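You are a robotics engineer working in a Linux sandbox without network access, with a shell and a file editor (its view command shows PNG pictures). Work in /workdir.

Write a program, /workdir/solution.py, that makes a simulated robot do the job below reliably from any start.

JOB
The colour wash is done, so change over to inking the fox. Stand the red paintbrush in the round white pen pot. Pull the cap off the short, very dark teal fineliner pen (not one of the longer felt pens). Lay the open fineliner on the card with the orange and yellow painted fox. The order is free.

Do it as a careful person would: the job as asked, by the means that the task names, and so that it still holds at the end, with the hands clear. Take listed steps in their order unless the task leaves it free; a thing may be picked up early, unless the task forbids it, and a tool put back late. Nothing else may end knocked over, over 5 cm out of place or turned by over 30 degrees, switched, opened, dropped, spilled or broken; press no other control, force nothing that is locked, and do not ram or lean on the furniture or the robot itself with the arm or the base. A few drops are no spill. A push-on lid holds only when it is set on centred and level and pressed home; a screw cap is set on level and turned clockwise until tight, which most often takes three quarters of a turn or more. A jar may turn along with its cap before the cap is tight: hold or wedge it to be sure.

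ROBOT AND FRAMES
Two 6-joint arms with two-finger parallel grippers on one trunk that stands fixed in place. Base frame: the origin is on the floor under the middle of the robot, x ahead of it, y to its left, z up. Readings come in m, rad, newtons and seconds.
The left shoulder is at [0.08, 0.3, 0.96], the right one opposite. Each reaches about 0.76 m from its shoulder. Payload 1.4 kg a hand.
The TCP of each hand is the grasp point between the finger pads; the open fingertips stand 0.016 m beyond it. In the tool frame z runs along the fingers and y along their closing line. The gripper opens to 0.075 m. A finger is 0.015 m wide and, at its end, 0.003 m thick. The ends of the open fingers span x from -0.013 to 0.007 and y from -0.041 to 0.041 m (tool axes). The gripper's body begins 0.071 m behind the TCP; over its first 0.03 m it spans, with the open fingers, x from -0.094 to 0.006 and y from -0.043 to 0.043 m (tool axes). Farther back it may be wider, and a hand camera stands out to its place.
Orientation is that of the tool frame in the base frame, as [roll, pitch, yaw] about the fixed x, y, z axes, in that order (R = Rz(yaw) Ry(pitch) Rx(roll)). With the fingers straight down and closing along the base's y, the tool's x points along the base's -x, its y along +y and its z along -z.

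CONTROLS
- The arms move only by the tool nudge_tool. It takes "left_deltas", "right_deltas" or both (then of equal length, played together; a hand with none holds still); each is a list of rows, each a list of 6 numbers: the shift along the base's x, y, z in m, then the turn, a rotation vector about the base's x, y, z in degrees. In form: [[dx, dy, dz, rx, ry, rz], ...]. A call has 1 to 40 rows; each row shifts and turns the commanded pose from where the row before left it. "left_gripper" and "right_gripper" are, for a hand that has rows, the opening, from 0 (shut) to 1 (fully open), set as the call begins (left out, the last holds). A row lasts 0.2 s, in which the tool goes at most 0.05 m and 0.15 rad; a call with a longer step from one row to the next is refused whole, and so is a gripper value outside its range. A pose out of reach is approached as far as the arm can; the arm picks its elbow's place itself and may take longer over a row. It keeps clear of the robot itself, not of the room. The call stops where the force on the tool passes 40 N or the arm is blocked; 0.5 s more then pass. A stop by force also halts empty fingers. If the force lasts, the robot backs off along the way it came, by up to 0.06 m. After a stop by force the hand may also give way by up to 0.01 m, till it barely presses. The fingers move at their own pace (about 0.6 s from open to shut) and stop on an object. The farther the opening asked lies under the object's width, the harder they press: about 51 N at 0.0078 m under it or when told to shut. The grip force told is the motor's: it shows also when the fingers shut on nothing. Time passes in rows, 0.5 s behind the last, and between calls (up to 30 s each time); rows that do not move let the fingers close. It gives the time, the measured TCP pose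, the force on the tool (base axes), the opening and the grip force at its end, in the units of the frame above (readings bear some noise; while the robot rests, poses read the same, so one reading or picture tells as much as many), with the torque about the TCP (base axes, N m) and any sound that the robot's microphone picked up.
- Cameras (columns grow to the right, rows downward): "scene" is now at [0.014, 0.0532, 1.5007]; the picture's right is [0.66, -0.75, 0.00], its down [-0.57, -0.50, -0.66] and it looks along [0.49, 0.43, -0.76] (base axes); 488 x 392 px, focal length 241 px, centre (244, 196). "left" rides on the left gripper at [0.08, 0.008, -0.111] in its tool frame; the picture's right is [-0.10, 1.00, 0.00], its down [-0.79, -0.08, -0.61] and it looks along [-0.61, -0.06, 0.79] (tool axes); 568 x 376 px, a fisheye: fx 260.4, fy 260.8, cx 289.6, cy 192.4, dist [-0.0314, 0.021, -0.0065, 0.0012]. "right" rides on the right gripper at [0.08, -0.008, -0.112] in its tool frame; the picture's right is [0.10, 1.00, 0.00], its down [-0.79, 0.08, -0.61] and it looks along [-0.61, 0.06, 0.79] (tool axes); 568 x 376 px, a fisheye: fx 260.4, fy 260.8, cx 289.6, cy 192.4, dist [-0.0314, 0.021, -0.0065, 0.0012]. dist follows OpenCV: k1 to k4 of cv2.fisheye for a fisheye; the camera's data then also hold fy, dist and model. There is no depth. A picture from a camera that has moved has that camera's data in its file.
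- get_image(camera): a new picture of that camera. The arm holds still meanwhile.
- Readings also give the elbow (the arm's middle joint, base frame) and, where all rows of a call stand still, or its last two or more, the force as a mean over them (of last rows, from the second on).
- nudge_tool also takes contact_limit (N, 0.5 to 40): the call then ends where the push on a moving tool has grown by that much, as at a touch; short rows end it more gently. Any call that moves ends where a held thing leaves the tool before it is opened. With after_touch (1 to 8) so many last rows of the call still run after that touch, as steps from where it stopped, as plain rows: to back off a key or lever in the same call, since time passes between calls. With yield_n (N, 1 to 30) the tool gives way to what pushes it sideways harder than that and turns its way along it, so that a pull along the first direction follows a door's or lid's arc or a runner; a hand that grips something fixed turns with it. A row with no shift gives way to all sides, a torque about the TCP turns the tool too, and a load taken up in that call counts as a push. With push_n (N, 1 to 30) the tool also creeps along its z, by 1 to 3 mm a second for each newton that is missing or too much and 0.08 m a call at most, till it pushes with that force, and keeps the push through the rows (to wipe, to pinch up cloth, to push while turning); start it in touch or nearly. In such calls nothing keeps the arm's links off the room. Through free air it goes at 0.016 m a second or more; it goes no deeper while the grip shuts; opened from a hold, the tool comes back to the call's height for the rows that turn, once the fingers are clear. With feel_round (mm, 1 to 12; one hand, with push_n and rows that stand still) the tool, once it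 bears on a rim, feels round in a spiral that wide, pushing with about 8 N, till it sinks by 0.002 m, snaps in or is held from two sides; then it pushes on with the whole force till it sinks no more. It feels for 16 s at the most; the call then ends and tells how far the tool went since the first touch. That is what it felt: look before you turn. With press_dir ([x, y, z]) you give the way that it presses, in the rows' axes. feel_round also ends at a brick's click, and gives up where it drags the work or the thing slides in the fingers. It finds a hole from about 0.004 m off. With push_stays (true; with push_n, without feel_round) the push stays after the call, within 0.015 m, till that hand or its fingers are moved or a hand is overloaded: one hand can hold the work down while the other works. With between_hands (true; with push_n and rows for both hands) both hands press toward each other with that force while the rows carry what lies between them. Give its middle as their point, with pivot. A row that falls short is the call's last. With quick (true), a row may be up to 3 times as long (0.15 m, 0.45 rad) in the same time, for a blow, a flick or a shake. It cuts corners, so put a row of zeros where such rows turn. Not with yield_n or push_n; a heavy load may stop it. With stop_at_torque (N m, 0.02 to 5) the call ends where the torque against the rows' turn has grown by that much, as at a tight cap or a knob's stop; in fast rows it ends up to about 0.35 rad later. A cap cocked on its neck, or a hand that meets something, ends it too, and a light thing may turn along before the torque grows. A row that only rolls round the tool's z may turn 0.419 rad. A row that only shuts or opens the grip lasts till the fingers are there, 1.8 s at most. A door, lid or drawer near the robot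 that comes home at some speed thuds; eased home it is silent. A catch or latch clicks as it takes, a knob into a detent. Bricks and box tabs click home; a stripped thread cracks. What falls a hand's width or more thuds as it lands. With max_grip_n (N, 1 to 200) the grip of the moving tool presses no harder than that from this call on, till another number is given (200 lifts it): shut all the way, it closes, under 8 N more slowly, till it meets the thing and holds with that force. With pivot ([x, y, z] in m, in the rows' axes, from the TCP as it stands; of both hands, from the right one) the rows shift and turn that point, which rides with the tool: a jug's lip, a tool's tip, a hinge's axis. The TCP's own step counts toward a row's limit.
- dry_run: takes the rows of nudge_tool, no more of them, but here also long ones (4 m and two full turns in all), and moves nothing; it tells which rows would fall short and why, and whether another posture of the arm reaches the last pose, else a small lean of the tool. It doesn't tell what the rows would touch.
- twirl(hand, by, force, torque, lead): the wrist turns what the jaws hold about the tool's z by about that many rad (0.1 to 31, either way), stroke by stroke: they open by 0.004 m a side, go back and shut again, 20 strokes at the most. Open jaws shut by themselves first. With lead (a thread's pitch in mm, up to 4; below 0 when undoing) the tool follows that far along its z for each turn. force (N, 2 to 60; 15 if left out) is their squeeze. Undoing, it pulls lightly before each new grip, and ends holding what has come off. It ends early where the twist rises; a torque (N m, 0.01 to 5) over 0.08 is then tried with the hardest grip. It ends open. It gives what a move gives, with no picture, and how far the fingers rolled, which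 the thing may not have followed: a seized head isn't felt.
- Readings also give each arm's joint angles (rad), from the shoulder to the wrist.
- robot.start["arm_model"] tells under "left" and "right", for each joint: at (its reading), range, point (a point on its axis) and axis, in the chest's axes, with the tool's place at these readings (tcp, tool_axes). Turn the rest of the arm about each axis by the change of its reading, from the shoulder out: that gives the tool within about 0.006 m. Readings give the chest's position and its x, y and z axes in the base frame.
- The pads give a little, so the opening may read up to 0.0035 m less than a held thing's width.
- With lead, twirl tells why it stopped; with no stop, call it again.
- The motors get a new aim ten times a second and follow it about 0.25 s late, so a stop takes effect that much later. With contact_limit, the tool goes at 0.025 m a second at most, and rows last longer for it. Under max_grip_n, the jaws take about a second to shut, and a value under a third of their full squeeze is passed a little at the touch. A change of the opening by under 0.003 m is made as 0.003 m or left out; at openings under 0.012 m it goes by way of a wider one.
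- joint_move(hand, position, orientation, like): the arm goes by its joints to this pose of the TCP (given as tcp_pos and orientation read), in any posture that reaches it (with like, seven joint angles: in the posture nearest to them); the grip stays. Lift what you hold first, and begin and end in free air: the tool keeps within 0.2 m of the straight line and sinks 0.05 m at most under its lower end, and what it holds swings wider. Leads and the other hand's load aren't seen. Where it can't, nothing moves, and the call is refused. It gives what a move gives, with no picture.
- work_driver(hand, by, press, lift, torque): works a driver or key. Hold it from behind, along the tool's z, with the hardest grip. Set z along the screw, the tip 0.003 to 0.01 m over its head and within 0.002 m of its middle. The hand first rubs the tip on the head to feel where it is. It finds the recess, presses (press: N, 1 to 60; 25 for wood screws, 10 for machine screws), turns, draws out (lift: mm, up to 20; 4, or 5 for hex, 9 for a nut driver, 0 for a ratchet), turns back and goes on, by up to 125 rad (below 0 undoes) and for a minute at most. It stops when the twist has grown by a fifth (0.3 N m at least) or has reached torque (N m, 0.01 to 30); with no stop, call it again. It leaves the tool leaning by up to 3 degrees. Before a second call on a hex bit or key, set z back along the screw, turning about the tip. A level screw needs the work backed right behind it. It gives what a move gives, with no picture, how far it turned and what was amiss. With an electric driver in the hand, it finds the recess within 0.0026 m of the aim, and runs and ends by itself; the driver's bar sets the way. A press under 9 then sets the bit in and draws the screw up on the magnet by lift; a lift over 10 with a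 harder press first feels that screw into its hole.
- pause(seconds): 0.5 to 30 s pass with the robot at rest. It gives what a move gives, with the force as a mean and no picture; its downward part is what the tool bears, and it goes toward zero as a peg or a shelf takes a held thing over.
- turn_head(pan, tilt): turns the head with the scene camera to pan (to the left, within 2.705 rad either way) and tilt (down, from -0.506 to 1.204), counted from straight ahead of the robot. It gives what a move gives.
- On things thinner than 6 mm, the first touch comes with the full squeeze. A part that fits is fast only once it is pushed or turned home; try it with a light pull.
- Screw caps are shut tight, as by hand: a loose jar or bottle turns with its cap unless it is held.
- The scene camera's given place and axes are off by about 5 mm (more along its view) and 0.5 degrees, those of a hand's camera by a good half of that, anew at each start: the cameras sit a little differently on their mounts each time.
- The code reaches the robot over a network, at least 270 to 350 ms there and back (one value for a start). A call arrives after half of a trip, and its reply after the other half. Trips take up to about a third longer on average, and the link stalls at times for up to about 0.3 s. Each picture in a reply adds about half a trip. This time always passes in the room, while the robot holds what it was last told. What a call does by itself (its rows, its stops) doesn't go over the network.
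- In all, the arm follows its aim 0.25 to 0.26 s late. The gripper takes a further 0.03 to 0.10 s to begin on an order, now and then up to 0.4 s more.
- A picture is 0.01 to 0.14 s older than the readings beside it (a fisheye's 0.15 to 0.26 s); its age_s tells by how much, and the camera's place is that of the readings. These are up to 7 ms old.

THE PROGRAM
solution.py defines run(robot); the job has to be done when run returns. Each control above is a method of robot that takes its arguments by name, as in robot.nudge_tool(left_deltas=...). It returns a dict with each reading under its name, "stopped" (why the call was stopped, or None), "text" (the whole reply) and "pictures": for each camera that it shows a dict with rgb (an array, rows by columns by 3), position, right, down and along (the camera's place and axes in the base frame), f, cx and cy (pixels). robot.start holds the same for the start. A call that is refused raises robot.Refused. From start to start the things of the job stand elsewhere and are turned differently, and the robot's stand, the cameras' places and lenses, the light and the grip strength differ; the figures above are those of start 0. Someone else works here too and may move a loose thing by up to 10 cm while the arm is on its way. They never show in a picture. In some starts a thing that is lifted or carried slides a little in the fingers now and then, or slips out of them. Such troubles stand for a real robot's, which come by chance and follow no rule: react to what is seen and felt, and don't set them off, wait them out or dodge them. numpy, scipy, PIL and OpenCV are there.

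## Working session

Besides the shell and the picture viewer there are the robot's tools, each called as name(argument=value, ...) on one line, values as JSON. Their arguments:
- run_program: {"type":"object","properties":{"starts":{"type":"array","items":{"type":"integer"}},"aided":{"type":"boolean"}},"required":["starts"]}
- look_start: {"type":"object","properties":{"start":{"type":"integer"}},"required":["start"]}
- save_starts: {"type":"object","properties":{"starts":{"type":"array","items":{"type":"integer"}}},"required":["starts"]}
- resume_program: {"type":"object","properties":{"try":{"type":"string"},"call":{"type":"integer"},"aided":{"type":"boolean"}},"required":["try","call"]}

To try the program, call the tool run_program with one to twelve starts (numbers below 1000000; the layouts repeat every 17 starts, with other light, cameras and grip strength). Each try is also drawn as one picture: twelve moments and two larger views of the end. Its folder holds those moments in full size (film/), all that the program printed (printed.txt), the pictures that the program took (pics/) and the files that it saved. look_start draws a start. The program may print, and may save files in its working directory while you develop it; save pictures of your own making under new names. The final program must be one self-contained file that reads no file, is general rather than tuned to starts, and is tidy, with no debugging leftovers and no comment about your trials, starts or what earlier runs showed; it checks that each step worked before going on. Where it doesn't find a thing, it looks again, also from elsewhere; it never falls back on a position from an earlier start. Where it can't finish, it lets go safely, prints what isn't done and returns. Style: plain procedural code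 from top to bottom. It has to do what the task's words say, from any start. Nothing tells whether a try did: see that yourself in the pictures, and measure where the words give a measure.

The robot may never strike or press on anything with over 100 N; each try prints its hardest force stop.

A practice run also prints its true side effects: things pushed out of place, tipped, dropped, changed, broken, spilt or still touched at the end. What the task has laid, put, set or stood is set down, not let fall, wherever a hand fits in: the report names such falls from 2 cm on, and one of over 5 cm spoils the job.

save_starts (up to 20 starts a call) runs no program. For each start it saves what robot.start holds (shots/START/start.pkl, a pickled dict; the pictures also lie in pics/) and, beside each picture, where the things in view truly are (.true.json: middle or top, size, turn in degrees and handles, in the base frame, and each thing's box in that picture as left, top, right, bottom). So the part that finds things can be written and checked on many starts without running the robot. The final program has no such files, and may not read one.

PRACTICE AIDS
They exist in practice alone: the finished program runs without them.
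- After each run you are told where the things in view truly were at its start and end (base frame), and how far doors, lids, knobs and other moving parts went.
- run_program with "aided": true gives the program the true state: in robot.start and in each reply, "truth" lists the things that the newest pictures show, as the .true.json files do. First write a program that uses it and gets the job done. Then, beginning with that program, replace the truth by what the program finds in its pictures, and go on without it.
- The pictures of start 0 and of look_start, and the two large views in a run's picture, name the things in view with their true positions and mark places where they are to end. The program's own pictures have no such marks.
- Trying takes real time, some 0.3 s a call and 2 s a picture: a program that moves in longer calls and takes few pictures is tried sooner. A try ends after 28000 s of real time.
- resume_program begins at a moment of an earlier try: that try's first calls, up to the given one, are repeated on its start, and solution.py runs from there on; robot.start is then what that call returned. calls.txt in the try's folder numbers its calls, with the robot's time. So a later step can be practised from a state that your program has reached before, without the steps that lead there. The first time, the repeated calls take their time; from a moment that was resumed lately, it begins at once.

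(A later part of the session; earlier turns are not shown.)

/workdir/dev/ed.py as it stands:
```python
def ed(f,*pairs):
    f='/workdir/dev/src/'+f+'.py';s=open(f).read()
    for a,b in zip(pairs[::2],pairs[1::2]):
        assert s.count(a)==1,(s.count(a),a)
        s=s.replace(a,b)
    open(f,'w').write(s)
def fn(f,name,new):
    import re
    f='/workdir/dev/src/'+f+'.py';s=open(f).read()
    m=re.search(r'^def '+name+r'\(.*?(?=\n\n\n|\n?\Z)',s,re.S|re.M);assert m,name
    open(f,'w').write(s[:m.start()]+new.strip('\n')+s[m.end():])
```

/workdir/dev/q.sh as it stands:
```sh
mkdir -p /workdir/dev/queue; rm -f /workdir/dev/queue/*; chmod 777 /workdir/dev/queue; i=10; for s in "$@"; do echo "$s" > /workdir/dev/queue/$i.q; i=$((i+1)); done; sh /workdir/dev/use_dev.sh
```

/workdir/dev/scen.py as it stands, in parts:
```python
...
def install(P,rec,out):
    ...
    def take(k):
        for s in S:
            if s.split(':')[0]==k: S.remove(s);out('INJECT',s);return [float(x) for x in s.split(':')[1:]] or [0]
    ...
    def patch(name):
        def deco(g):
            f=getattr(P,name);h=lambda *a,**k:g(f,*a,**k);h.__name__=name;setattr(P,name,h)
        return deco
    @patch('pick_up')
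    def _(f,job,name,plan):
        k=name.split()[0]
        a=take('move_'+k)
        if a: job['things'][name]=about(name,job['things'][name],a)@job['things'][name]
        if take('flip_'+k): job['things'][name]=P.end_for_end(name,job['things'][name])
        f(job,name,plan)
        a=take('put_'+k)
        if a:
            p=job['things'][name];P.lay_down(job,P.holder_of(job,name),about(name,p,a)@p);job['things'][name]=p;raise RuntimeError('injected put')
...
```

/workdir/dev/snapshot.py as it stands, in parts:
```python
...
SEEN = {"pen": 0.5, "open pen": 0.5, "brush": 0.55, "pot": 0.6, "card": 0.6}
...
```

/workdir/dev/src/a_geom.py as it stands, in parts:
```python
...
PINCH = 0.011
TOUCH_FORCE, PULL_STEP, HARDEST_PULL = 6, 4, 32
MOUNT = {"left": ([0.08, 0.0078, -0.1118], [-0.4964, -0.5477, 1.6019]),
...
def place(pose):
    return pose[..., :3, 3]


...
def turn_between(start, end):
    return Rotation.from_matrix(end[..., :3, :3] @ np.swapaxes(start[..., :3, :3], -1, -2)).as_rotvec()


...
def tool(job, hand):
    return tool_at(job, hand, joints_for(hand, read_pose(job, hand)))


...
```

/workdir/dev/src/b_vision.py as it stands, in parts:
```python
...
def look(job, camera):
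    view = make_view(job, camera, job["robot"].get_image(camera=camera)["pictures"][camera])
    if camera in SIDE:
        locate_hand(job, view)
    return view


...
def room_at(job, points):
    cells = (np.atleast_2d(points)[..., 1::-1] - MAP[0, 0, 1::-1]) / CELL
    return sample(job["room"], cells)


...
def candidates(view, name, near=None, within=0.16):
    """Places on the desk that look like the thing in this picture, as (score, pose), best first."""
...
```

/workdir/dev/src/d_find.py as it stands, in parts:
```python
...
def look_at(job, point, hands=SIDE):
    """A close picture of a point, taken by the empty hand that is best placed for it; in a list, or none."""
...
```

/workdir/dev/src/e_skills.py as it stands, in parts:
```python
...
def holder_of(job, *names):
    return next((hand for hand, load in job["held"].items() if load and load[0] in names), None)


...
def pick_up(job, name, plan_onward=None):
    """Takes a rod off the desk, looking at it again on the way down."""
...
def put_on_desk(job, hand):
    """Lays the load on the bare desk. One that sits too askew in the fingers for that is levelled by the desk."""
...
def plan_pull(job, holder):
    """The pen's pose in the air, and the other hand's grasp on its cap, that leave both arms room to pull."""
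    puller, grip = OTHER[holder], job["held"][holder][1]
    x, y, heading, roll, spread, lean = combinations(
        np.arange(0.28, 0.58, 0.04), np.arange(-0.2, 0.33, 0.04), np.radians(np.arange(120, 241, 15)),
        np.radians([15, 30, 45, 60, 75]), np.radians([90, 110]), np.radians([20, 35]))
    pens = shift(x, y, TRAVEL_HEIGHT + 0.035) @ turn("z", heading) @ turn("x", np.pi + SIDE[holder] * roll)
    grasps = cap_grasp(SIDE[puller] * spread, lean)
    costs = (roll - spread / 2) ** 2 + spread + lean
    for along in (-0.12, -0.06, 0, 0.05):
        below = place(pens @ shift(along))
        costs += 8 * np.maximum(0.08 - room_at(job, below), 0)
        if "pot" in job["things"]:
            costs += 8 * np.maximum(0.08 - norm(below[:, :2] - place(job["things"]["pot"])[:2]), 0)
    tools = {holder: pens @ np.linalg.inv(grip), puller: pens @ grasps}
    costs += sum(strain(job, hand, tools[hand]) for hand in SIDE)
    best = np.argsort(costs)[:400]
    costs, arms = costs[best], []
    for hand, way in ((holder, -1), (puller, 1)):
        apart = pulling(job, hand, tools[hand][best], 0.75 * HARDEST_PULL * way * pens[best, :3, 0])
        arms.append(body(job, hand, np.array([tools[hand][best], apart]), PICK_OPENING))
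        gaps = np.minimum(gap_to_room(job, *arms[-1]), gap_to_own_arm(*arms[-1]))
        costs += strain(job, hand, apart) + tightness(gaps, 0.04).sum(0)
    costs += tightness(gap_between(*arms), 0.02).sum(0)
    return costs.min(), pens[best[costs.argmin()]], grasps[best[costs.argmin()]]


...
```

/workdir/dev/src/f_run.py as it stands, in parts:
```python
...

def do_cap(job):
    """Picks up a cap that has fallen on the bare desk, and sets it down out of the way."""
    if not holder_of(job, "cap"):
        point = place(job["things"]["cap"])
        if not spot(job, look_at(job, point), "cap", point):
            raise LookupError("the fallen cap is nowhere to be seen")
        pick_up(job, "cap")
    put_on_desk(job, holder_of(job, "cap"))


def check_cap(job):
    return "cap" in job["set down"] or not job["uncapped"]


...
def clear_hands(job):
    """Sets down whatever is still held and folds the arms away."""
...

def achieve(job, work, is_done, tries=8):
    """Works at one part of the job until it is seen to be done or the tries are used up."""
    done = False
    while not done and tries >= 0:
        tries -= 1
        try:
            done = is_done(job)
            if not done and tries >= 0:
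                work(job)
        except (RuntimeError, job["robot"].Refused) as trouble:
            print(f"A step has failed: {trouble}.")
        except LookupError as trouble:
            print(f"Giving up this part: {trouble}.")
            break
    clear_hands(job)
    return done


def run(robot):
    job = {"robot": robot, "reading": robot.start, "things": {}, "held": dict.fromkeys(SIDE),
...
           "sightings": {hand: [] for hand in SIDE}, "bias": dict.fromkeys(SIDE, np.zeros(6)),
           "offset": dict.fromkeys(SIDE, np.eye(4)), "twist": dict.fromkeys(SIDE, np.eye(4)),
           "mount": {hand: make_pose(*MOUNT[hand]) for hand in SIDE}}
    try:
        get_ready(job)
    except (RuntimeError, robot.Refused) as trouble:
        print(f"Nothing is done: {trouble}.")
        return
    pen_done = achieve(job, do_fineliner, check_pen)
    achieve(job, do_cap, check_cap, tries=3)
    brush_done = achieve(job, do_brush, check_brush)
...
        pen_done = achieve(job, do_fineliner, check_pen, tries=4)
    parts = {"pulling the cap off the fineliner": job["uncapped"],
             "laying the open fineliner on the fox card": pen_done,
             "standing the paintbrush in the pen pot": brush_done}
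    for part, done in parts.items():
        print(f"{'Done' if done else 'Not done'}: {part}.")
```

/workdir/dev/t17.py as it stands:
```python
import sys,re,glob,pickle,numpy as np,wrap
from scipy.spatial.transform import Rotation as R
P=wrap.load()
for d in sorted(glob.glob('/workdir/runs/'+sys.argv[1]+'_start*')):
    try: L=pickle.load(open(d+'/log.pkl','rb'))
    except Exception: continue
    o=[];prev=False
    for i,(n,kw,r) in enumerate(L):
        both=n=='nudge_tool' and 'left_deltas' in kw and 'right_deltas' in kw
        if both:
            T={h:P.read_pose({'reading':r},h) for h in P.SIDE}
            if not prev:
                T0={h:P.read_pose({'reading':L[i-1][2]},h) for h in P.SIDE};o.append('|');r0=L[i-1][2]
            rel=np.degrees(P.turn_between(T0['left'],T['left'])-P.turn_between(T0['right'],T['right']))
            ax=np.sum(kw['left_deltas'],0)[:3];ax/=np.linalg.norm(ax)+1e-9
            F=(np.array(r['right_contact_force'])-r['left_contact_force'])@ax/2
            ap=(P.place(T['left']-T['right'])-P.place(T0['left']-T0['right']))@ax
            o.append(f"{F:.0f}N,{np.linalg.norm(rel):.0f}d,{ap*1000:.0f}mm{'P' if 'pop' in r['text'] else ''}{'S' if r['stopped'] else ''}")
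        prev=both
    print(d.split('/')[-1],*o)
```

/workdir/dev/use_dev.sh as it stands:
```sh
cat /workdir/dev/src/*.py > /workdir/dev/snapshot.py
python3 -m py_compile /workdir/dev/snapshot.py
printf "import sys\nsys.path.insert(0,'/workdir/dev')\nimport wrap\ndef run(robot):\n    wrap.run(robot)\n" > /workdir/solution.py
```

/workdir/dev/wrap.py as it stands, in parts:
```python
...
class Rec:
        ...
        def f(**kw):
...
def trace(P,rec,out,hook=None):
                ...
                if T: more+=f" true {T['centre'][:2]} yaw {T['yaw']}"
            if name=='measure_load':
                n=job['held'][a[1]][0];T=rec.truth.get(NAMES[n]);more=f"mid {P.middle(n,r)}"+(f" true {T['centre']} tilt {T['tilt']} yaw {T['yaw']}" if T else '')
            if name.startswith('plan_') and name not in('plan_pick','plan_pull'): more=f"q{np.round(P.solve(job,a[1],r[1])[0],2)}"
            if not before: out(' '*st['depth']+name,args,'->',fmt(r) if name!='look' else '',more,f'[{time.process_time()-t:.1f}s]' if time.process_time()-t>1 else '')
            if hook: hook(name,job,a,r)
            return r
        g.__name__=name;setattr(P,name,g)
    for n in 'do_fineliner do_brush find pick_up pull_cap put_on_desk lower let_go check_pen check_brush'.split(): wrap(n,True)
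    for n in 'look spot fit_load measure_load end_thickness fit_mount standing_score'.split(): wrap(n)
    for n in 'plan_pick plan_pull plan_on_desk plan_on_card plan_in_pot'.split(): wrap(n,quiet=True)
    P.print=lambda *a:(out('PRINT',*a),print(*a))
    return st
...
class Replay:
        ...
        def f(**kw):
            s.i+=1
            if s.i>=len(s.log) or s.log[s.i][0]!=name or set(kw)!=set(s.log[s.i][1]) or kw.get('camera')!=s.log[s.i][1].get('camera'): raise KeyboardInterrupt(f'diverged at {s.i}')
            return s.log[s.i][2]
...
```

```bash
cd /workdir/dev; python3 - <<'EOF'
from ed import *
fn('f_run','do_cap','''def do_cap(job):
    """Picks up a cap that has fallen on the bare desk, and sets it down out of the way."""
    if not holder_of(job, "cap"):
        point = place(job["things"]["cap"])
        found = [pose for view in look_at(job, point) for score, pose in candidates(view, "cap", point, 0.2)
                 if score > SEEN["cap"] and room_at(job, place(pose))[0] > 0.02]
        if not found:
            raise LookupError("the fallen cap is not on the bare desk")
        job["things"]["cap"] = found[0]
        pick_up(job, "cap")
    put_on_desk(job, holder_of(job, "cap"))
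''')
fn('f_run','achieve','''def achieve(job, work, is_done, tries=8):
    """Works at one part of the job until it is seen to be done or the tries are used up, and clears the hands."""
    done = False
    for tries_left in range(tries, -1, -1):
        try:
            done = is_done(job)
            if done or not tries_left:
                break
            work(job)
        except (RuntimeError, job["robot"].Refused) as trouble:
            print(f"A step has failed: {trouble}.")
        except LookupError as trouble:
            print(f"Giving up this part: {trouble}.")
            break
    clear_hands(job)
    return done
''')
ed('f_run','''    achieve(job, do_cap, check_cap, tries=3)
''','''    if pen_done:
        achieve(job, do_cap, check_cap, tries=3)
''','''    return "cap" in job["set down"] or not job["uncapped"]''','''    return "cap" in job["set down"]''')
s=open('wrap.py').read().replace("do_fineliner do_brush","do_fineliner do_cap do_brush");open('wrap.py','w').write(s)
s=open('scen.py').read().replace("def _(f,job,name,plan):","def _(f,job,name,plan=None):")
s+='''    if take('watch'):
        @patch('nudge')
        def _(f,job,paths,*a,**k):
            if len(paths)==2 and 'T0' not in job: job['T0']={h:P.tool(job,h) for h in paths}
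            f(job,paths,*a,**k)
            if len(paths)==2:
                import copy;j=dict(job,**{k:copy.deepcopy(job[k]) for k in('sightings','bias','offset','twist')})
                for h in paths:
                    v=P.look(j,h);out('WATCH',h,v['sure'],'read',np.degrees(P.turn_between(job['T0'][h],P.tool(job,h))).round(1),'true',np.degrees(P.turn_between(job['T0'][h],P.tool(j,h))).round(1),(P.place(P.tool(j,h)-job['T0'][h])*1000).round())
'''
open('scen.py','w').write(s)
EOF
sed -n '/^def run/,$p' src/f_run.py; sh q.sh "watch" "watch drop_cap:0.5" "drop_cap:0.1" "watch flip_pen"
```

```text
def run(robot):
    job = {"robot": robot, "reading": robot.start, "things": {}, "held": dict.fromkeys(SIDE),
           "lifted": set(), "set down": set(), "uncapped": False, "potted": False,
           "sightings": {hand: [] for hand in SIDE}, "bias": dict.fromkeys(SIDE, np.zeros(6)),
           "offset": dict.fromkeys(SIDE, np.eye(4)), "twist": dict.fromkeys(SIDE, np.eye(4)),
           "mount": {hand: make_pose(*MOUNT[hand]) for hand in SIDE}}
    try:
        get_ready(job)
    except (RuntimeError, robot.Refused) as trouble:
        print(f"Nothing is done: {trouble}.")
        return
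    pen_done = achieve(job, do_fineliner, check_pen)
    if pen_done:
        achieve(job, do_cap, check_cap, tries=3)
    brush_done = achieve(job, do_brush, check_brush)
    if not (pen_done and shows_pen(job, [look(job, "scene")])):
        pen_done = achieve(job, do_fineliner, check_pen, tries=4)
    parts = {"pulling the cap off the fineliner": job["uncapped"],
             "laying the open fineliner on the fox card": pen_done,
             "standing the paintbrush in the pen pot": brush_done}
    for part, done in parts.items():
        print(f"{'Done' if done else 'Not done'}: {part}.")
```

run_program(starts=[250001,67,72,74])

```text
start 250001: the program ran to its end; ended at 346 s after 168 calls; force stops 0; side effects: none; picture: runs/015_start250001/film.png
truly, at the start (base frame, m): red paintbrush middle [0.373, -0.009, 0.764], turned -45.0 degrees; pen pot middle [0.277, 0.185, 0.809], turned 165.0 degrees; fineliner middle [0.236, 0.264, 0.765], turned -45.0 degrees; painted fox card middle [0.502, 0.389, 0.76], turned -47.0 degrees; dark red felt pen middle [0.403, 0.479, 0.764], turned -101.0 degrees; clear ruler middle [0.323, 0.472, 0.761], turned -15.0 degrees; dark red pen cap middle [0.334, 0.493, 0.764], turned -101.0 degrees; orange felt pen middle [0.465, 0.499, 0.764], turned 73.0 degrees; fineliner cap middle [0.2, 0.23, 0.765], turned -45.0 degrees; orange pen cap middle [0.532, 0.479, 0.764], turned 73.0 degrees; scarlet felt pen middle [0.354, 0.527, 0.764], turned -112.0 degrees; salmon felt pen middle [0.411, 0.531, 0.764], turned -100.0 degrees; salmon pen cap middle [0.342, 0.544, 0.764], turned -100.0 degrees; water glass middle [0.657, 0.39, 0.817], turned -45.0 degrees; eraser middle [0.569, 0.507, 0.765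], turned -7.0 degrees; scarlet pen cap middle [0.289, 0.554, 0.764], turned -112.0 degrees
truly, at the end (base frame, m): red paintbrush middle [0.284, 0.204, 0.841], turned 37.0 degrees; pen pot middle [0.277, 0.185, 0.809], turned 165.0 degrees; fineliner middle [0.5, 0.387, 0.765], turned -35.0 degrees; painted fox card middle [0.501, 0.39, 0.76], turned -47.0 degrees; pencil middle [0.148, 0.474, 0.764], turned -42.0 degrees; pencil sketch card middle [0.185, 0.578, 0.76], turned -41.0 degrees; scarlet pen cap middle [0.289, 0.554, 0.764], turned -112.0 degrees; clear ruler middle [0.323, 0.472, 0.761], turned -15.0 degrees; dark red pen cap middle [0.334, 0.493, 0.764], turned -101.0 degrees; salmon pen cap middle [0.342, 0.544, 0.764], turned -100.0 degrees; scarlet felt pen middle [0.354, 0.527, 0.764], turned -112.0 degrees; dark red felt pen middle [0.403, 0.479, 0.764], turned -101.0 degrees; salmon felt pen middle [0.411, 0.531, 0.764], turned -100.0 degrees; orange felt pen middle [0.465, 0.499, 0.764], turned 73.0 degrees; plum felt pen middle [0.441, 0.629, 0.766], turned 173.0 degrees; violet felt pen middle [0.451, 0.628, 0.766], turned 173.0 degrees
truly, parts that move: fan rotor turns from 0 (shut) to 360 (open) degrees: 0 at the start, 0 to 0 on the way, 0 at the end; fan switch slides from 0 (shut) to 12 (open) mm: 0 at the start, 0 to 0 on the way, 0 at the end; spray button slides from 0 (shut) to 5 (open) mm: -0 at the start, -0 to -0 on the way, -0 at the end
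SCENARIO watch flip_pen
A step has failed: the cap can't be reached with this grip on the pen.
Done: pulling the cap off the fineliner.
Done: laying the open fineliner on the fox card.
Done: standing the paintbrush in the pen pot.

start 67: the program ran to its end; ended at 328 s after 164 calls; force stops 0; side effects: none; picture: runs/015_start67/film.png
truly, at the start (base frame, m): red paintbrush middle [0.373, -0.009, 0.764], turned -45.0 degrees; pen pot middle [0.277, 0.185, 0.809], turned 165.0 degrees; fineliner middle [0.236, 0.264, 0.765], turned -45.0 degrees; painted fox card middle [0.502, 0.389, 0.76], turned -47.0 degrees; dark red felt pen middle [0.403, 0.479, 0.764], turned -101.0 degrees; clear ruler middle [0.323, 0.472, 0.761], turned -15.0 degrees; dark red pen cap middle [0.334, 0.493, 0.764], turned -101.0 degrees; orange felt pen middle [0.465, 0.499, 0.764], turned 73.0 degrees; fineliner cap middle [0.2, 0.23, 0.765], turned -45.0 degrees; orange pen cap middle [0.532, 0.479, 0.764], turned 73.0 degrees; scarlet felt pen middle [0.354, 0.527, 0.764], turned -112.0 degrees; salmon felt pen middle [0.411, 0.531, 0.764], turned -100.0 degrees; salmon pen cap middle [0.342, 0.544, 0.764], turned -100.0 degrees; water glass middle [0.657, 0.39, 0.817], turned -45.0 degrees; eraser middle [0.569, 0.507, 0.765], turned -7.0 degrees; scarlet pen cap middle [0.289, 0.554, 0.764], turned -112.0 degrees
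truly, at the end (base frame, m): red paintbrush middle [0.284, 0.204, 0.841], turned 87.0 degrees; pen pot middle [0.277, 0.185, 0.809], turned 165.0 degrees; fineliner middle [0.495, 0.393, 0.765], turned 173.0 degrees; painted fox card middle [0.501, 0.389, 0.76], turned -47.0 degrees; pencil middle [0.148, 0.474, 0.764], turned -42.0 degrees; pencil sketch card middle [0.185, 0.578, 0.76], turned -41.0 degrees; scarlet pen cap middle [0.289, 0.554, 0.764], turned -112.0 degrees; clear ruler middle [0.323, 0.472, 0.761], turned -15.0 degrees; dark red pen cap middle [0.334, 0.493, 0.764], turned -101.0 degrees; salmon pen cap middle [0.342, 0.544, 0.764], turned -100.0 degrees; scarlet felt pen middle [0.354, 0.527, 0.764], turned -112.0 degrees; dark red felt pen middle [0.403, 0.479, 0.764], turned -101.0 degrees; salmon felt pen middle [0.411, 0.531, 0.764], turned -100.0 degrees; orange felt pen middle [0.465, 0.499, 0.764], turned 73.0 degrees; plum felt pen middle [0.441, 0.629, 0.766], turned 173.0 degrees; violet felt pen middle [0.451, 0.628, 0.766], turned 173.0 degrees
truly, parts that move: fan switch slides from 0 (shut) to 12 (open) mm: 0 at the start, 0 to 0 on the way, 0 at the end; spray button slides from 0 (shut) to 5 (open) mm: -0 at the start, -0 to -0 on the way, -0 at the end; fan rotor turns from 0 (shut) to 360 (open) degrees: 0 at the start, 0 to 0 on the way, 0 at the end
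SCENARIO watch drop_cap:0.5
A step has failed: the cap has left the fingers.
Done: pulling the cap off the fineliner.
Done: laying the open fineliner on the fox card.
Done: standing the paintbrush in the pen pot.

start 72: the program ran to its end; ended at 324 s after 149 calls; force stops 0; side effects: none; picture: runs/015_start72/film.png
truly, at the start (base frame, m): red paintbrush middle [0.258, -0.07, 0.764], turned -90.0 degrees; pen pot middle [0.324, 0.149, 0.809], turned 158.0 degrees; fineliner middle [0.354, 0.22, 0.765], turned -90.0 degrees; painted fox card middle [0.63, 0.12, 0.76], turned -92.0 degrees; fineliner cap middle [0.305, 0.221, 0.765], turned -90.0 degrees; pencil middle [0.44, 0.43, 0.764], turned -87.0 degrees; clear ruler middle [0.562, 0.305, 0.761], turned -60.0 degrees; blank card middle [0.535, -0.2, 0.76], turned -93.0 degrees; dark red pen cap middle [0.585, 0.312, 0.764], turned -146.0 degrees; scarlet pen cap middle [0.596, 0.387, 0.764], turned -157.0 degrees; scarlet felt pen middle [0.623, 0.323, 0.764], turned -157.0 degrees; pencil sketch card middle [0.54, 0.478, 0.76], turned -86.0 degrees; salmon pen cap middle [0.627, 0.343, 0.764], turned -145.0 degrees; dark red felt pen middle [0.623, 0.254, 0.764], turned -146.0 degrees; paper ball middle [0.48, -0.53, 0.775], turned -70.0 degrees; red paint pan middle [0.665, -0.268, 0.766], turned -10.0 degrees
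truly, at the end (base frame, m): red paintbrush middle [0.33, 0.167, 0.84], turned -138.0 degrees; pen pot middle [0.324, 0.149, 0.809], turned 158.0 degrees; fineliner middle [0.632, 0.121, 0.765], turned 139.0 degrees; painted fox card middle [0.628, 0.121, 0.76], turned -92.0 degrees; pencil middle [0.44, 0.43, 0.764], turned -87.0 degrees; paper ball middle [0.48, -0.53, 0.775], turned -70.0 degrees; pencil sketch card middle [0.54, 0.478, 0.76], turned -86.0 degrees
truly, parts that move: spray button slides from 0 (shut) to 5 (open) mm: -0 at the start, -0 to -0 on the way, -0 at the end
SCENARIO drop_cap:0.1
A step has failed: the cap has left the fingers.
Done: pulling the cap off the fineliner.
Done: laying the open fineliner on the fox card.
Done: standing the paintbrush in the pen pot.

start 74: the program ran to its end; ended at 263 s after 127 calls; force stops 0; side effects: none; picture: runs/015_start74/film.png
truly, at the start (base frame, m): red paintbrush middle [0.308, -0.27, 0.764], turned -90.0 degrees; pen pot middle [0.342, -0.118, 0.809], turned -5.0 degrees; fineliner middle [0.404, 0.02, 0.765], turned -90.0 degrees; painted fox card middle [0.68, -0.08, 0.76], turned -92.0 degrees; pencil middle [0.49, 0.23, 0.764], turned -87.0 degrees; pencil sketch card middle [0.59, 0.278, 0.76], turned -86.0 degrees; blank card middle [0.585, -0.4, 0.76], turned -93.0 degrees; scarlet pen cap middle [0.646, 0.187, 0.764], turned -157.0 degrees; fineliner cap middle [0.355, 0.021, 0.765], turned -90.0 degrees; clear ruler middle [0.612, 0.105, 0.761], turned -60.0 degrees; dark red pen cap middle [0.635, 0.112, 0.764], turned -146.0 degrees; salmon pen cap middle [0.677, 0.143, 0.764], turned -145.0 degrees; orange paint pan middle [0.715, -0.392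, 0.766], turned -90.0 degrees; scarlet felt pen middle [0.673, 0.123, 0.764], turned -157.0 degrees; fan switch middle [0.734, 0.387, 0.788], slid to 0.0 (shut 0.0, open 0.012); yellow paint pan middle [0.715, -0.43, 0.766], turned -50.0 degrees
truly, at the end (base frame, m): red paintbrush middle [0.361, -0.12, 0.84], turned -49.0 degrees; pen pot middle [0.342, -0.118, 0.809], turned -5.0 degrees; fineliner middle [0.679, -0.074, 0.765], turned -114.0 degrees; painted fox card middle [0.68, -0.08, 0.76], turned -92.0 degrees
truly, parts that move: fan switch slides from 0 (shut) to 12 (open) mm: 0 at the start, 0 to 0 on the way, 0 at the end; fan rotor turns from 0 (shut) to 360 (open) degrees: 0 at the start, 0 to 0 on the way, 0 at the end; spray button slides from 0 (shut) to 5 (open) mm: -0 at the start, -0 to -0 on the way, -0 at the end
SCENARIO watch
Done: pulling the cap off the fineliner.
Done: laying the open fineliner on the fox card.
Done: standing the paintbrush in the pen pot.
```

```bash
cd /workdir/dev; python3 t17.py 015; grep WATCH ../runs/015*/dbg.txt | cut -d/ -f3- | sed 's/dbg.txt:WATCH//; s/  */ /g'
```

```text
015_start250001/ left True read [-0.1 -0. 0.4] true [-0.2 0.2 0.3] [-0. -0. -0.]
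015_start250001/ right True read [0.1 0.3 0.1] true [ 0. 0.1 -0.1] [ 0. -0. -0.]
015_start250001/ left True read [-0. -0.2 0.5] true [-0.2 0.2 0.3] [-0. -0. -1.]
015_start250001/ right True read [0.3 0.7 0.2] true [ 0.1 0.3 -0.3] [-0. -0. -0.]
015_start250001/ left True read [ 2.7 -14.7 4.2] true [ 2.6 -14.5 4. ] [60. 19. 10.]
015_start250001/ right True read [-2.8 13.4 8.1] true [-2.9 13.5 7.9] [-68. -7. -14.]
015_start67/ left True read [-0.1 -0. 0.2] true [-0.1 0.1 -0.1] [-0. -0. -1.]
015_start67/ right True read [0.1 0.2 0.2] true [-0.1 0. 0. ] [-0. -0. -1.]
015_start67/ left True read [-0.1 -0.1 0.2] true [-0.2 0.2 -0.1] [-1. -1. -2.]
015_start67/ right True read [0.2 0.6 0.4] true [-0.1 0.2 -0.1] [-1. -0. -2.]
015_start67/ left True read [-0. -0.3 0.4] true [-0.1 0.2 -0.1] [-1. -1. -2.]
015_start67/ right True read [0.3 1.1 0.5] true [-0. 0.3 -0.2] [-1. -0. -2.]
015_start67/ left True read [ 0.2 -0.6 0.3] true [-0.1 0.1 -0.2] [-1. -1. -2.]
015_start67/ right True read [0.4 1.6 0.5] true [ 0. 0.6 -0.4] [-1. -0. -2.]
015_start67/ left True read [ 0.6 -0.9 0.2] true [ 0.1 -0.2 -0.3] [-1. -1. -3.]
015_start67/ right True read [0.5 2.5 0.7] true [-0. 1.4 -0.4] [-4. -1. -3.]
015_start67/ left True read [ 4.5 -27.3 5.7] true [ 4.3 -27.2 5.2] [104. 36. 7.]
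015_start67/ right True read [-7.1 29.8 13.6] true [-7.1 30.2 13.2] [-137. -26. -16.]
015_start74/ right True read [ 0.1 0. -0.3] true [0.2 0.3 0.2] [-0. 1. -1.]
015_start74/ left True read [-0.3 0.2 -0.5] true [-0.3 0.1 -0.1] [-1. 1. -1.]
015_start74/ right True read [ 0.1 -0.1 -0.5] true [0.1 0.4 0.1] [-0. 1. -1.]
015_start74/ left True read [-0.5 0.5 -0.6] true [-0.4 0.2 -0.1] [-1. 1. -1.]
015_start74/ right True read [-0. -0.2 -0.7] true [0.1 0.4 0.2] [ 0. 1. -1.]
015_start74/ left True read [-0.8 0.3 -0.9] true [-0.6 0.1 -0. ] [-0. 1. -1.]
015_start74/ right True read [ 4.8 -14.7 -12.8] true [ 4.9 -14.4 -12.5] [ 80. -23. 55.]
015_start74/ left True read [ -1.4 16.6 -12.8] true [ -1.4 16.5 -12.5] [-83. -18. -40.]Traceback (most recent call last):
  File "/workdir/dev/t17.py", line 13, in <module>
    T0={h:P.read_pose({'reading':L[i-1][2]},h) for h in P.SIDE};o.append('|');r0=L[i-1][2]
          ~~~~~~~~~~~^^^^^^^^^^^^^^^^^^^^^^^^^
  File "prog", line 173, in read_pose
    position, angles = job["reading"][hand + "_tcp_pos"], job["reading"][hand + "_orientation"]
                       ~~~~~~~~~~~~~~^^^^^^^^^^^^^^^^^^^
KeyError: 'left_tcp_pos'
```

```bash
cd /workdir/dev; grep -h " l n.* r n" ../runs/015_start67/dbg.txt | sed 's/  */ /g' | cut -c1-200; python3 - <<'EOF'
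from ed import *
ed('a_geom','= 6, 4, 32','= 6, 4, 36')
ed('e_skills','0.75 * HARDEST_PULL','0.7 * HARDEST_PULL')
EOF
sh q.sh
```

```text
 #43 t78 nudge_tool l n5 d[19 6 -1] p[0.4272 0.1463 0.9311] F[-7. -1. 0.] w8.6 r n5 d[-25 -3 -8] p[0.3637 0.1355 0.9389] F[6. 2. 1.] w8.9 
 #46 t82 nudge_tool l n5 d[19 6 1] p[0.4276 0.1466 0.93 ] F[-9. -3. 1.] w8.6 r n5 d[-25 -4 -6] p[0.3616 0.1362 0.9381] F[ 7. 2. -0.] w8.9 
 #49 t85 nudge_tool l n5 d[19 7 2] p[0.4283 0.1471 0.9298] F[-12. -2. -0.] w8.6 r n5 d[-24 -5 -4] p[0.3594 0.1363 0.9374] F[12. 4. -1.] w8.9 
 #52 t88 nudge_tool l n5 d[19 7 4] p[0.4289 0.1479 0.9294] F[-13. -2. 0.] w8.6 r n5 d[-24 -5 -2] p[0.3574 0.1372 0.9379] F[16. 6. 0.] w8.9 ('TEXT', ['heard: pop'])
 #55 t92 nudge_tool l n5 d[19 8 5] p[0.4296 0.1483 0.9283] F[-15. -4. -1.] w8.6 r n5 d[-23 -6 -1] p[0.3538 0.1372 0.9374] F[17. 6. -1.] w8.9 
 #58 t95 nudge_tool l n5 d[19 8 7] p[0.5334 0.183 0.939 ] F[-1. -0. -1.] w8.6 r n5 d[-22 -6 1] p[0.2257 0.1077 0.9162] F[3. 2. 1.] w8.6 
```

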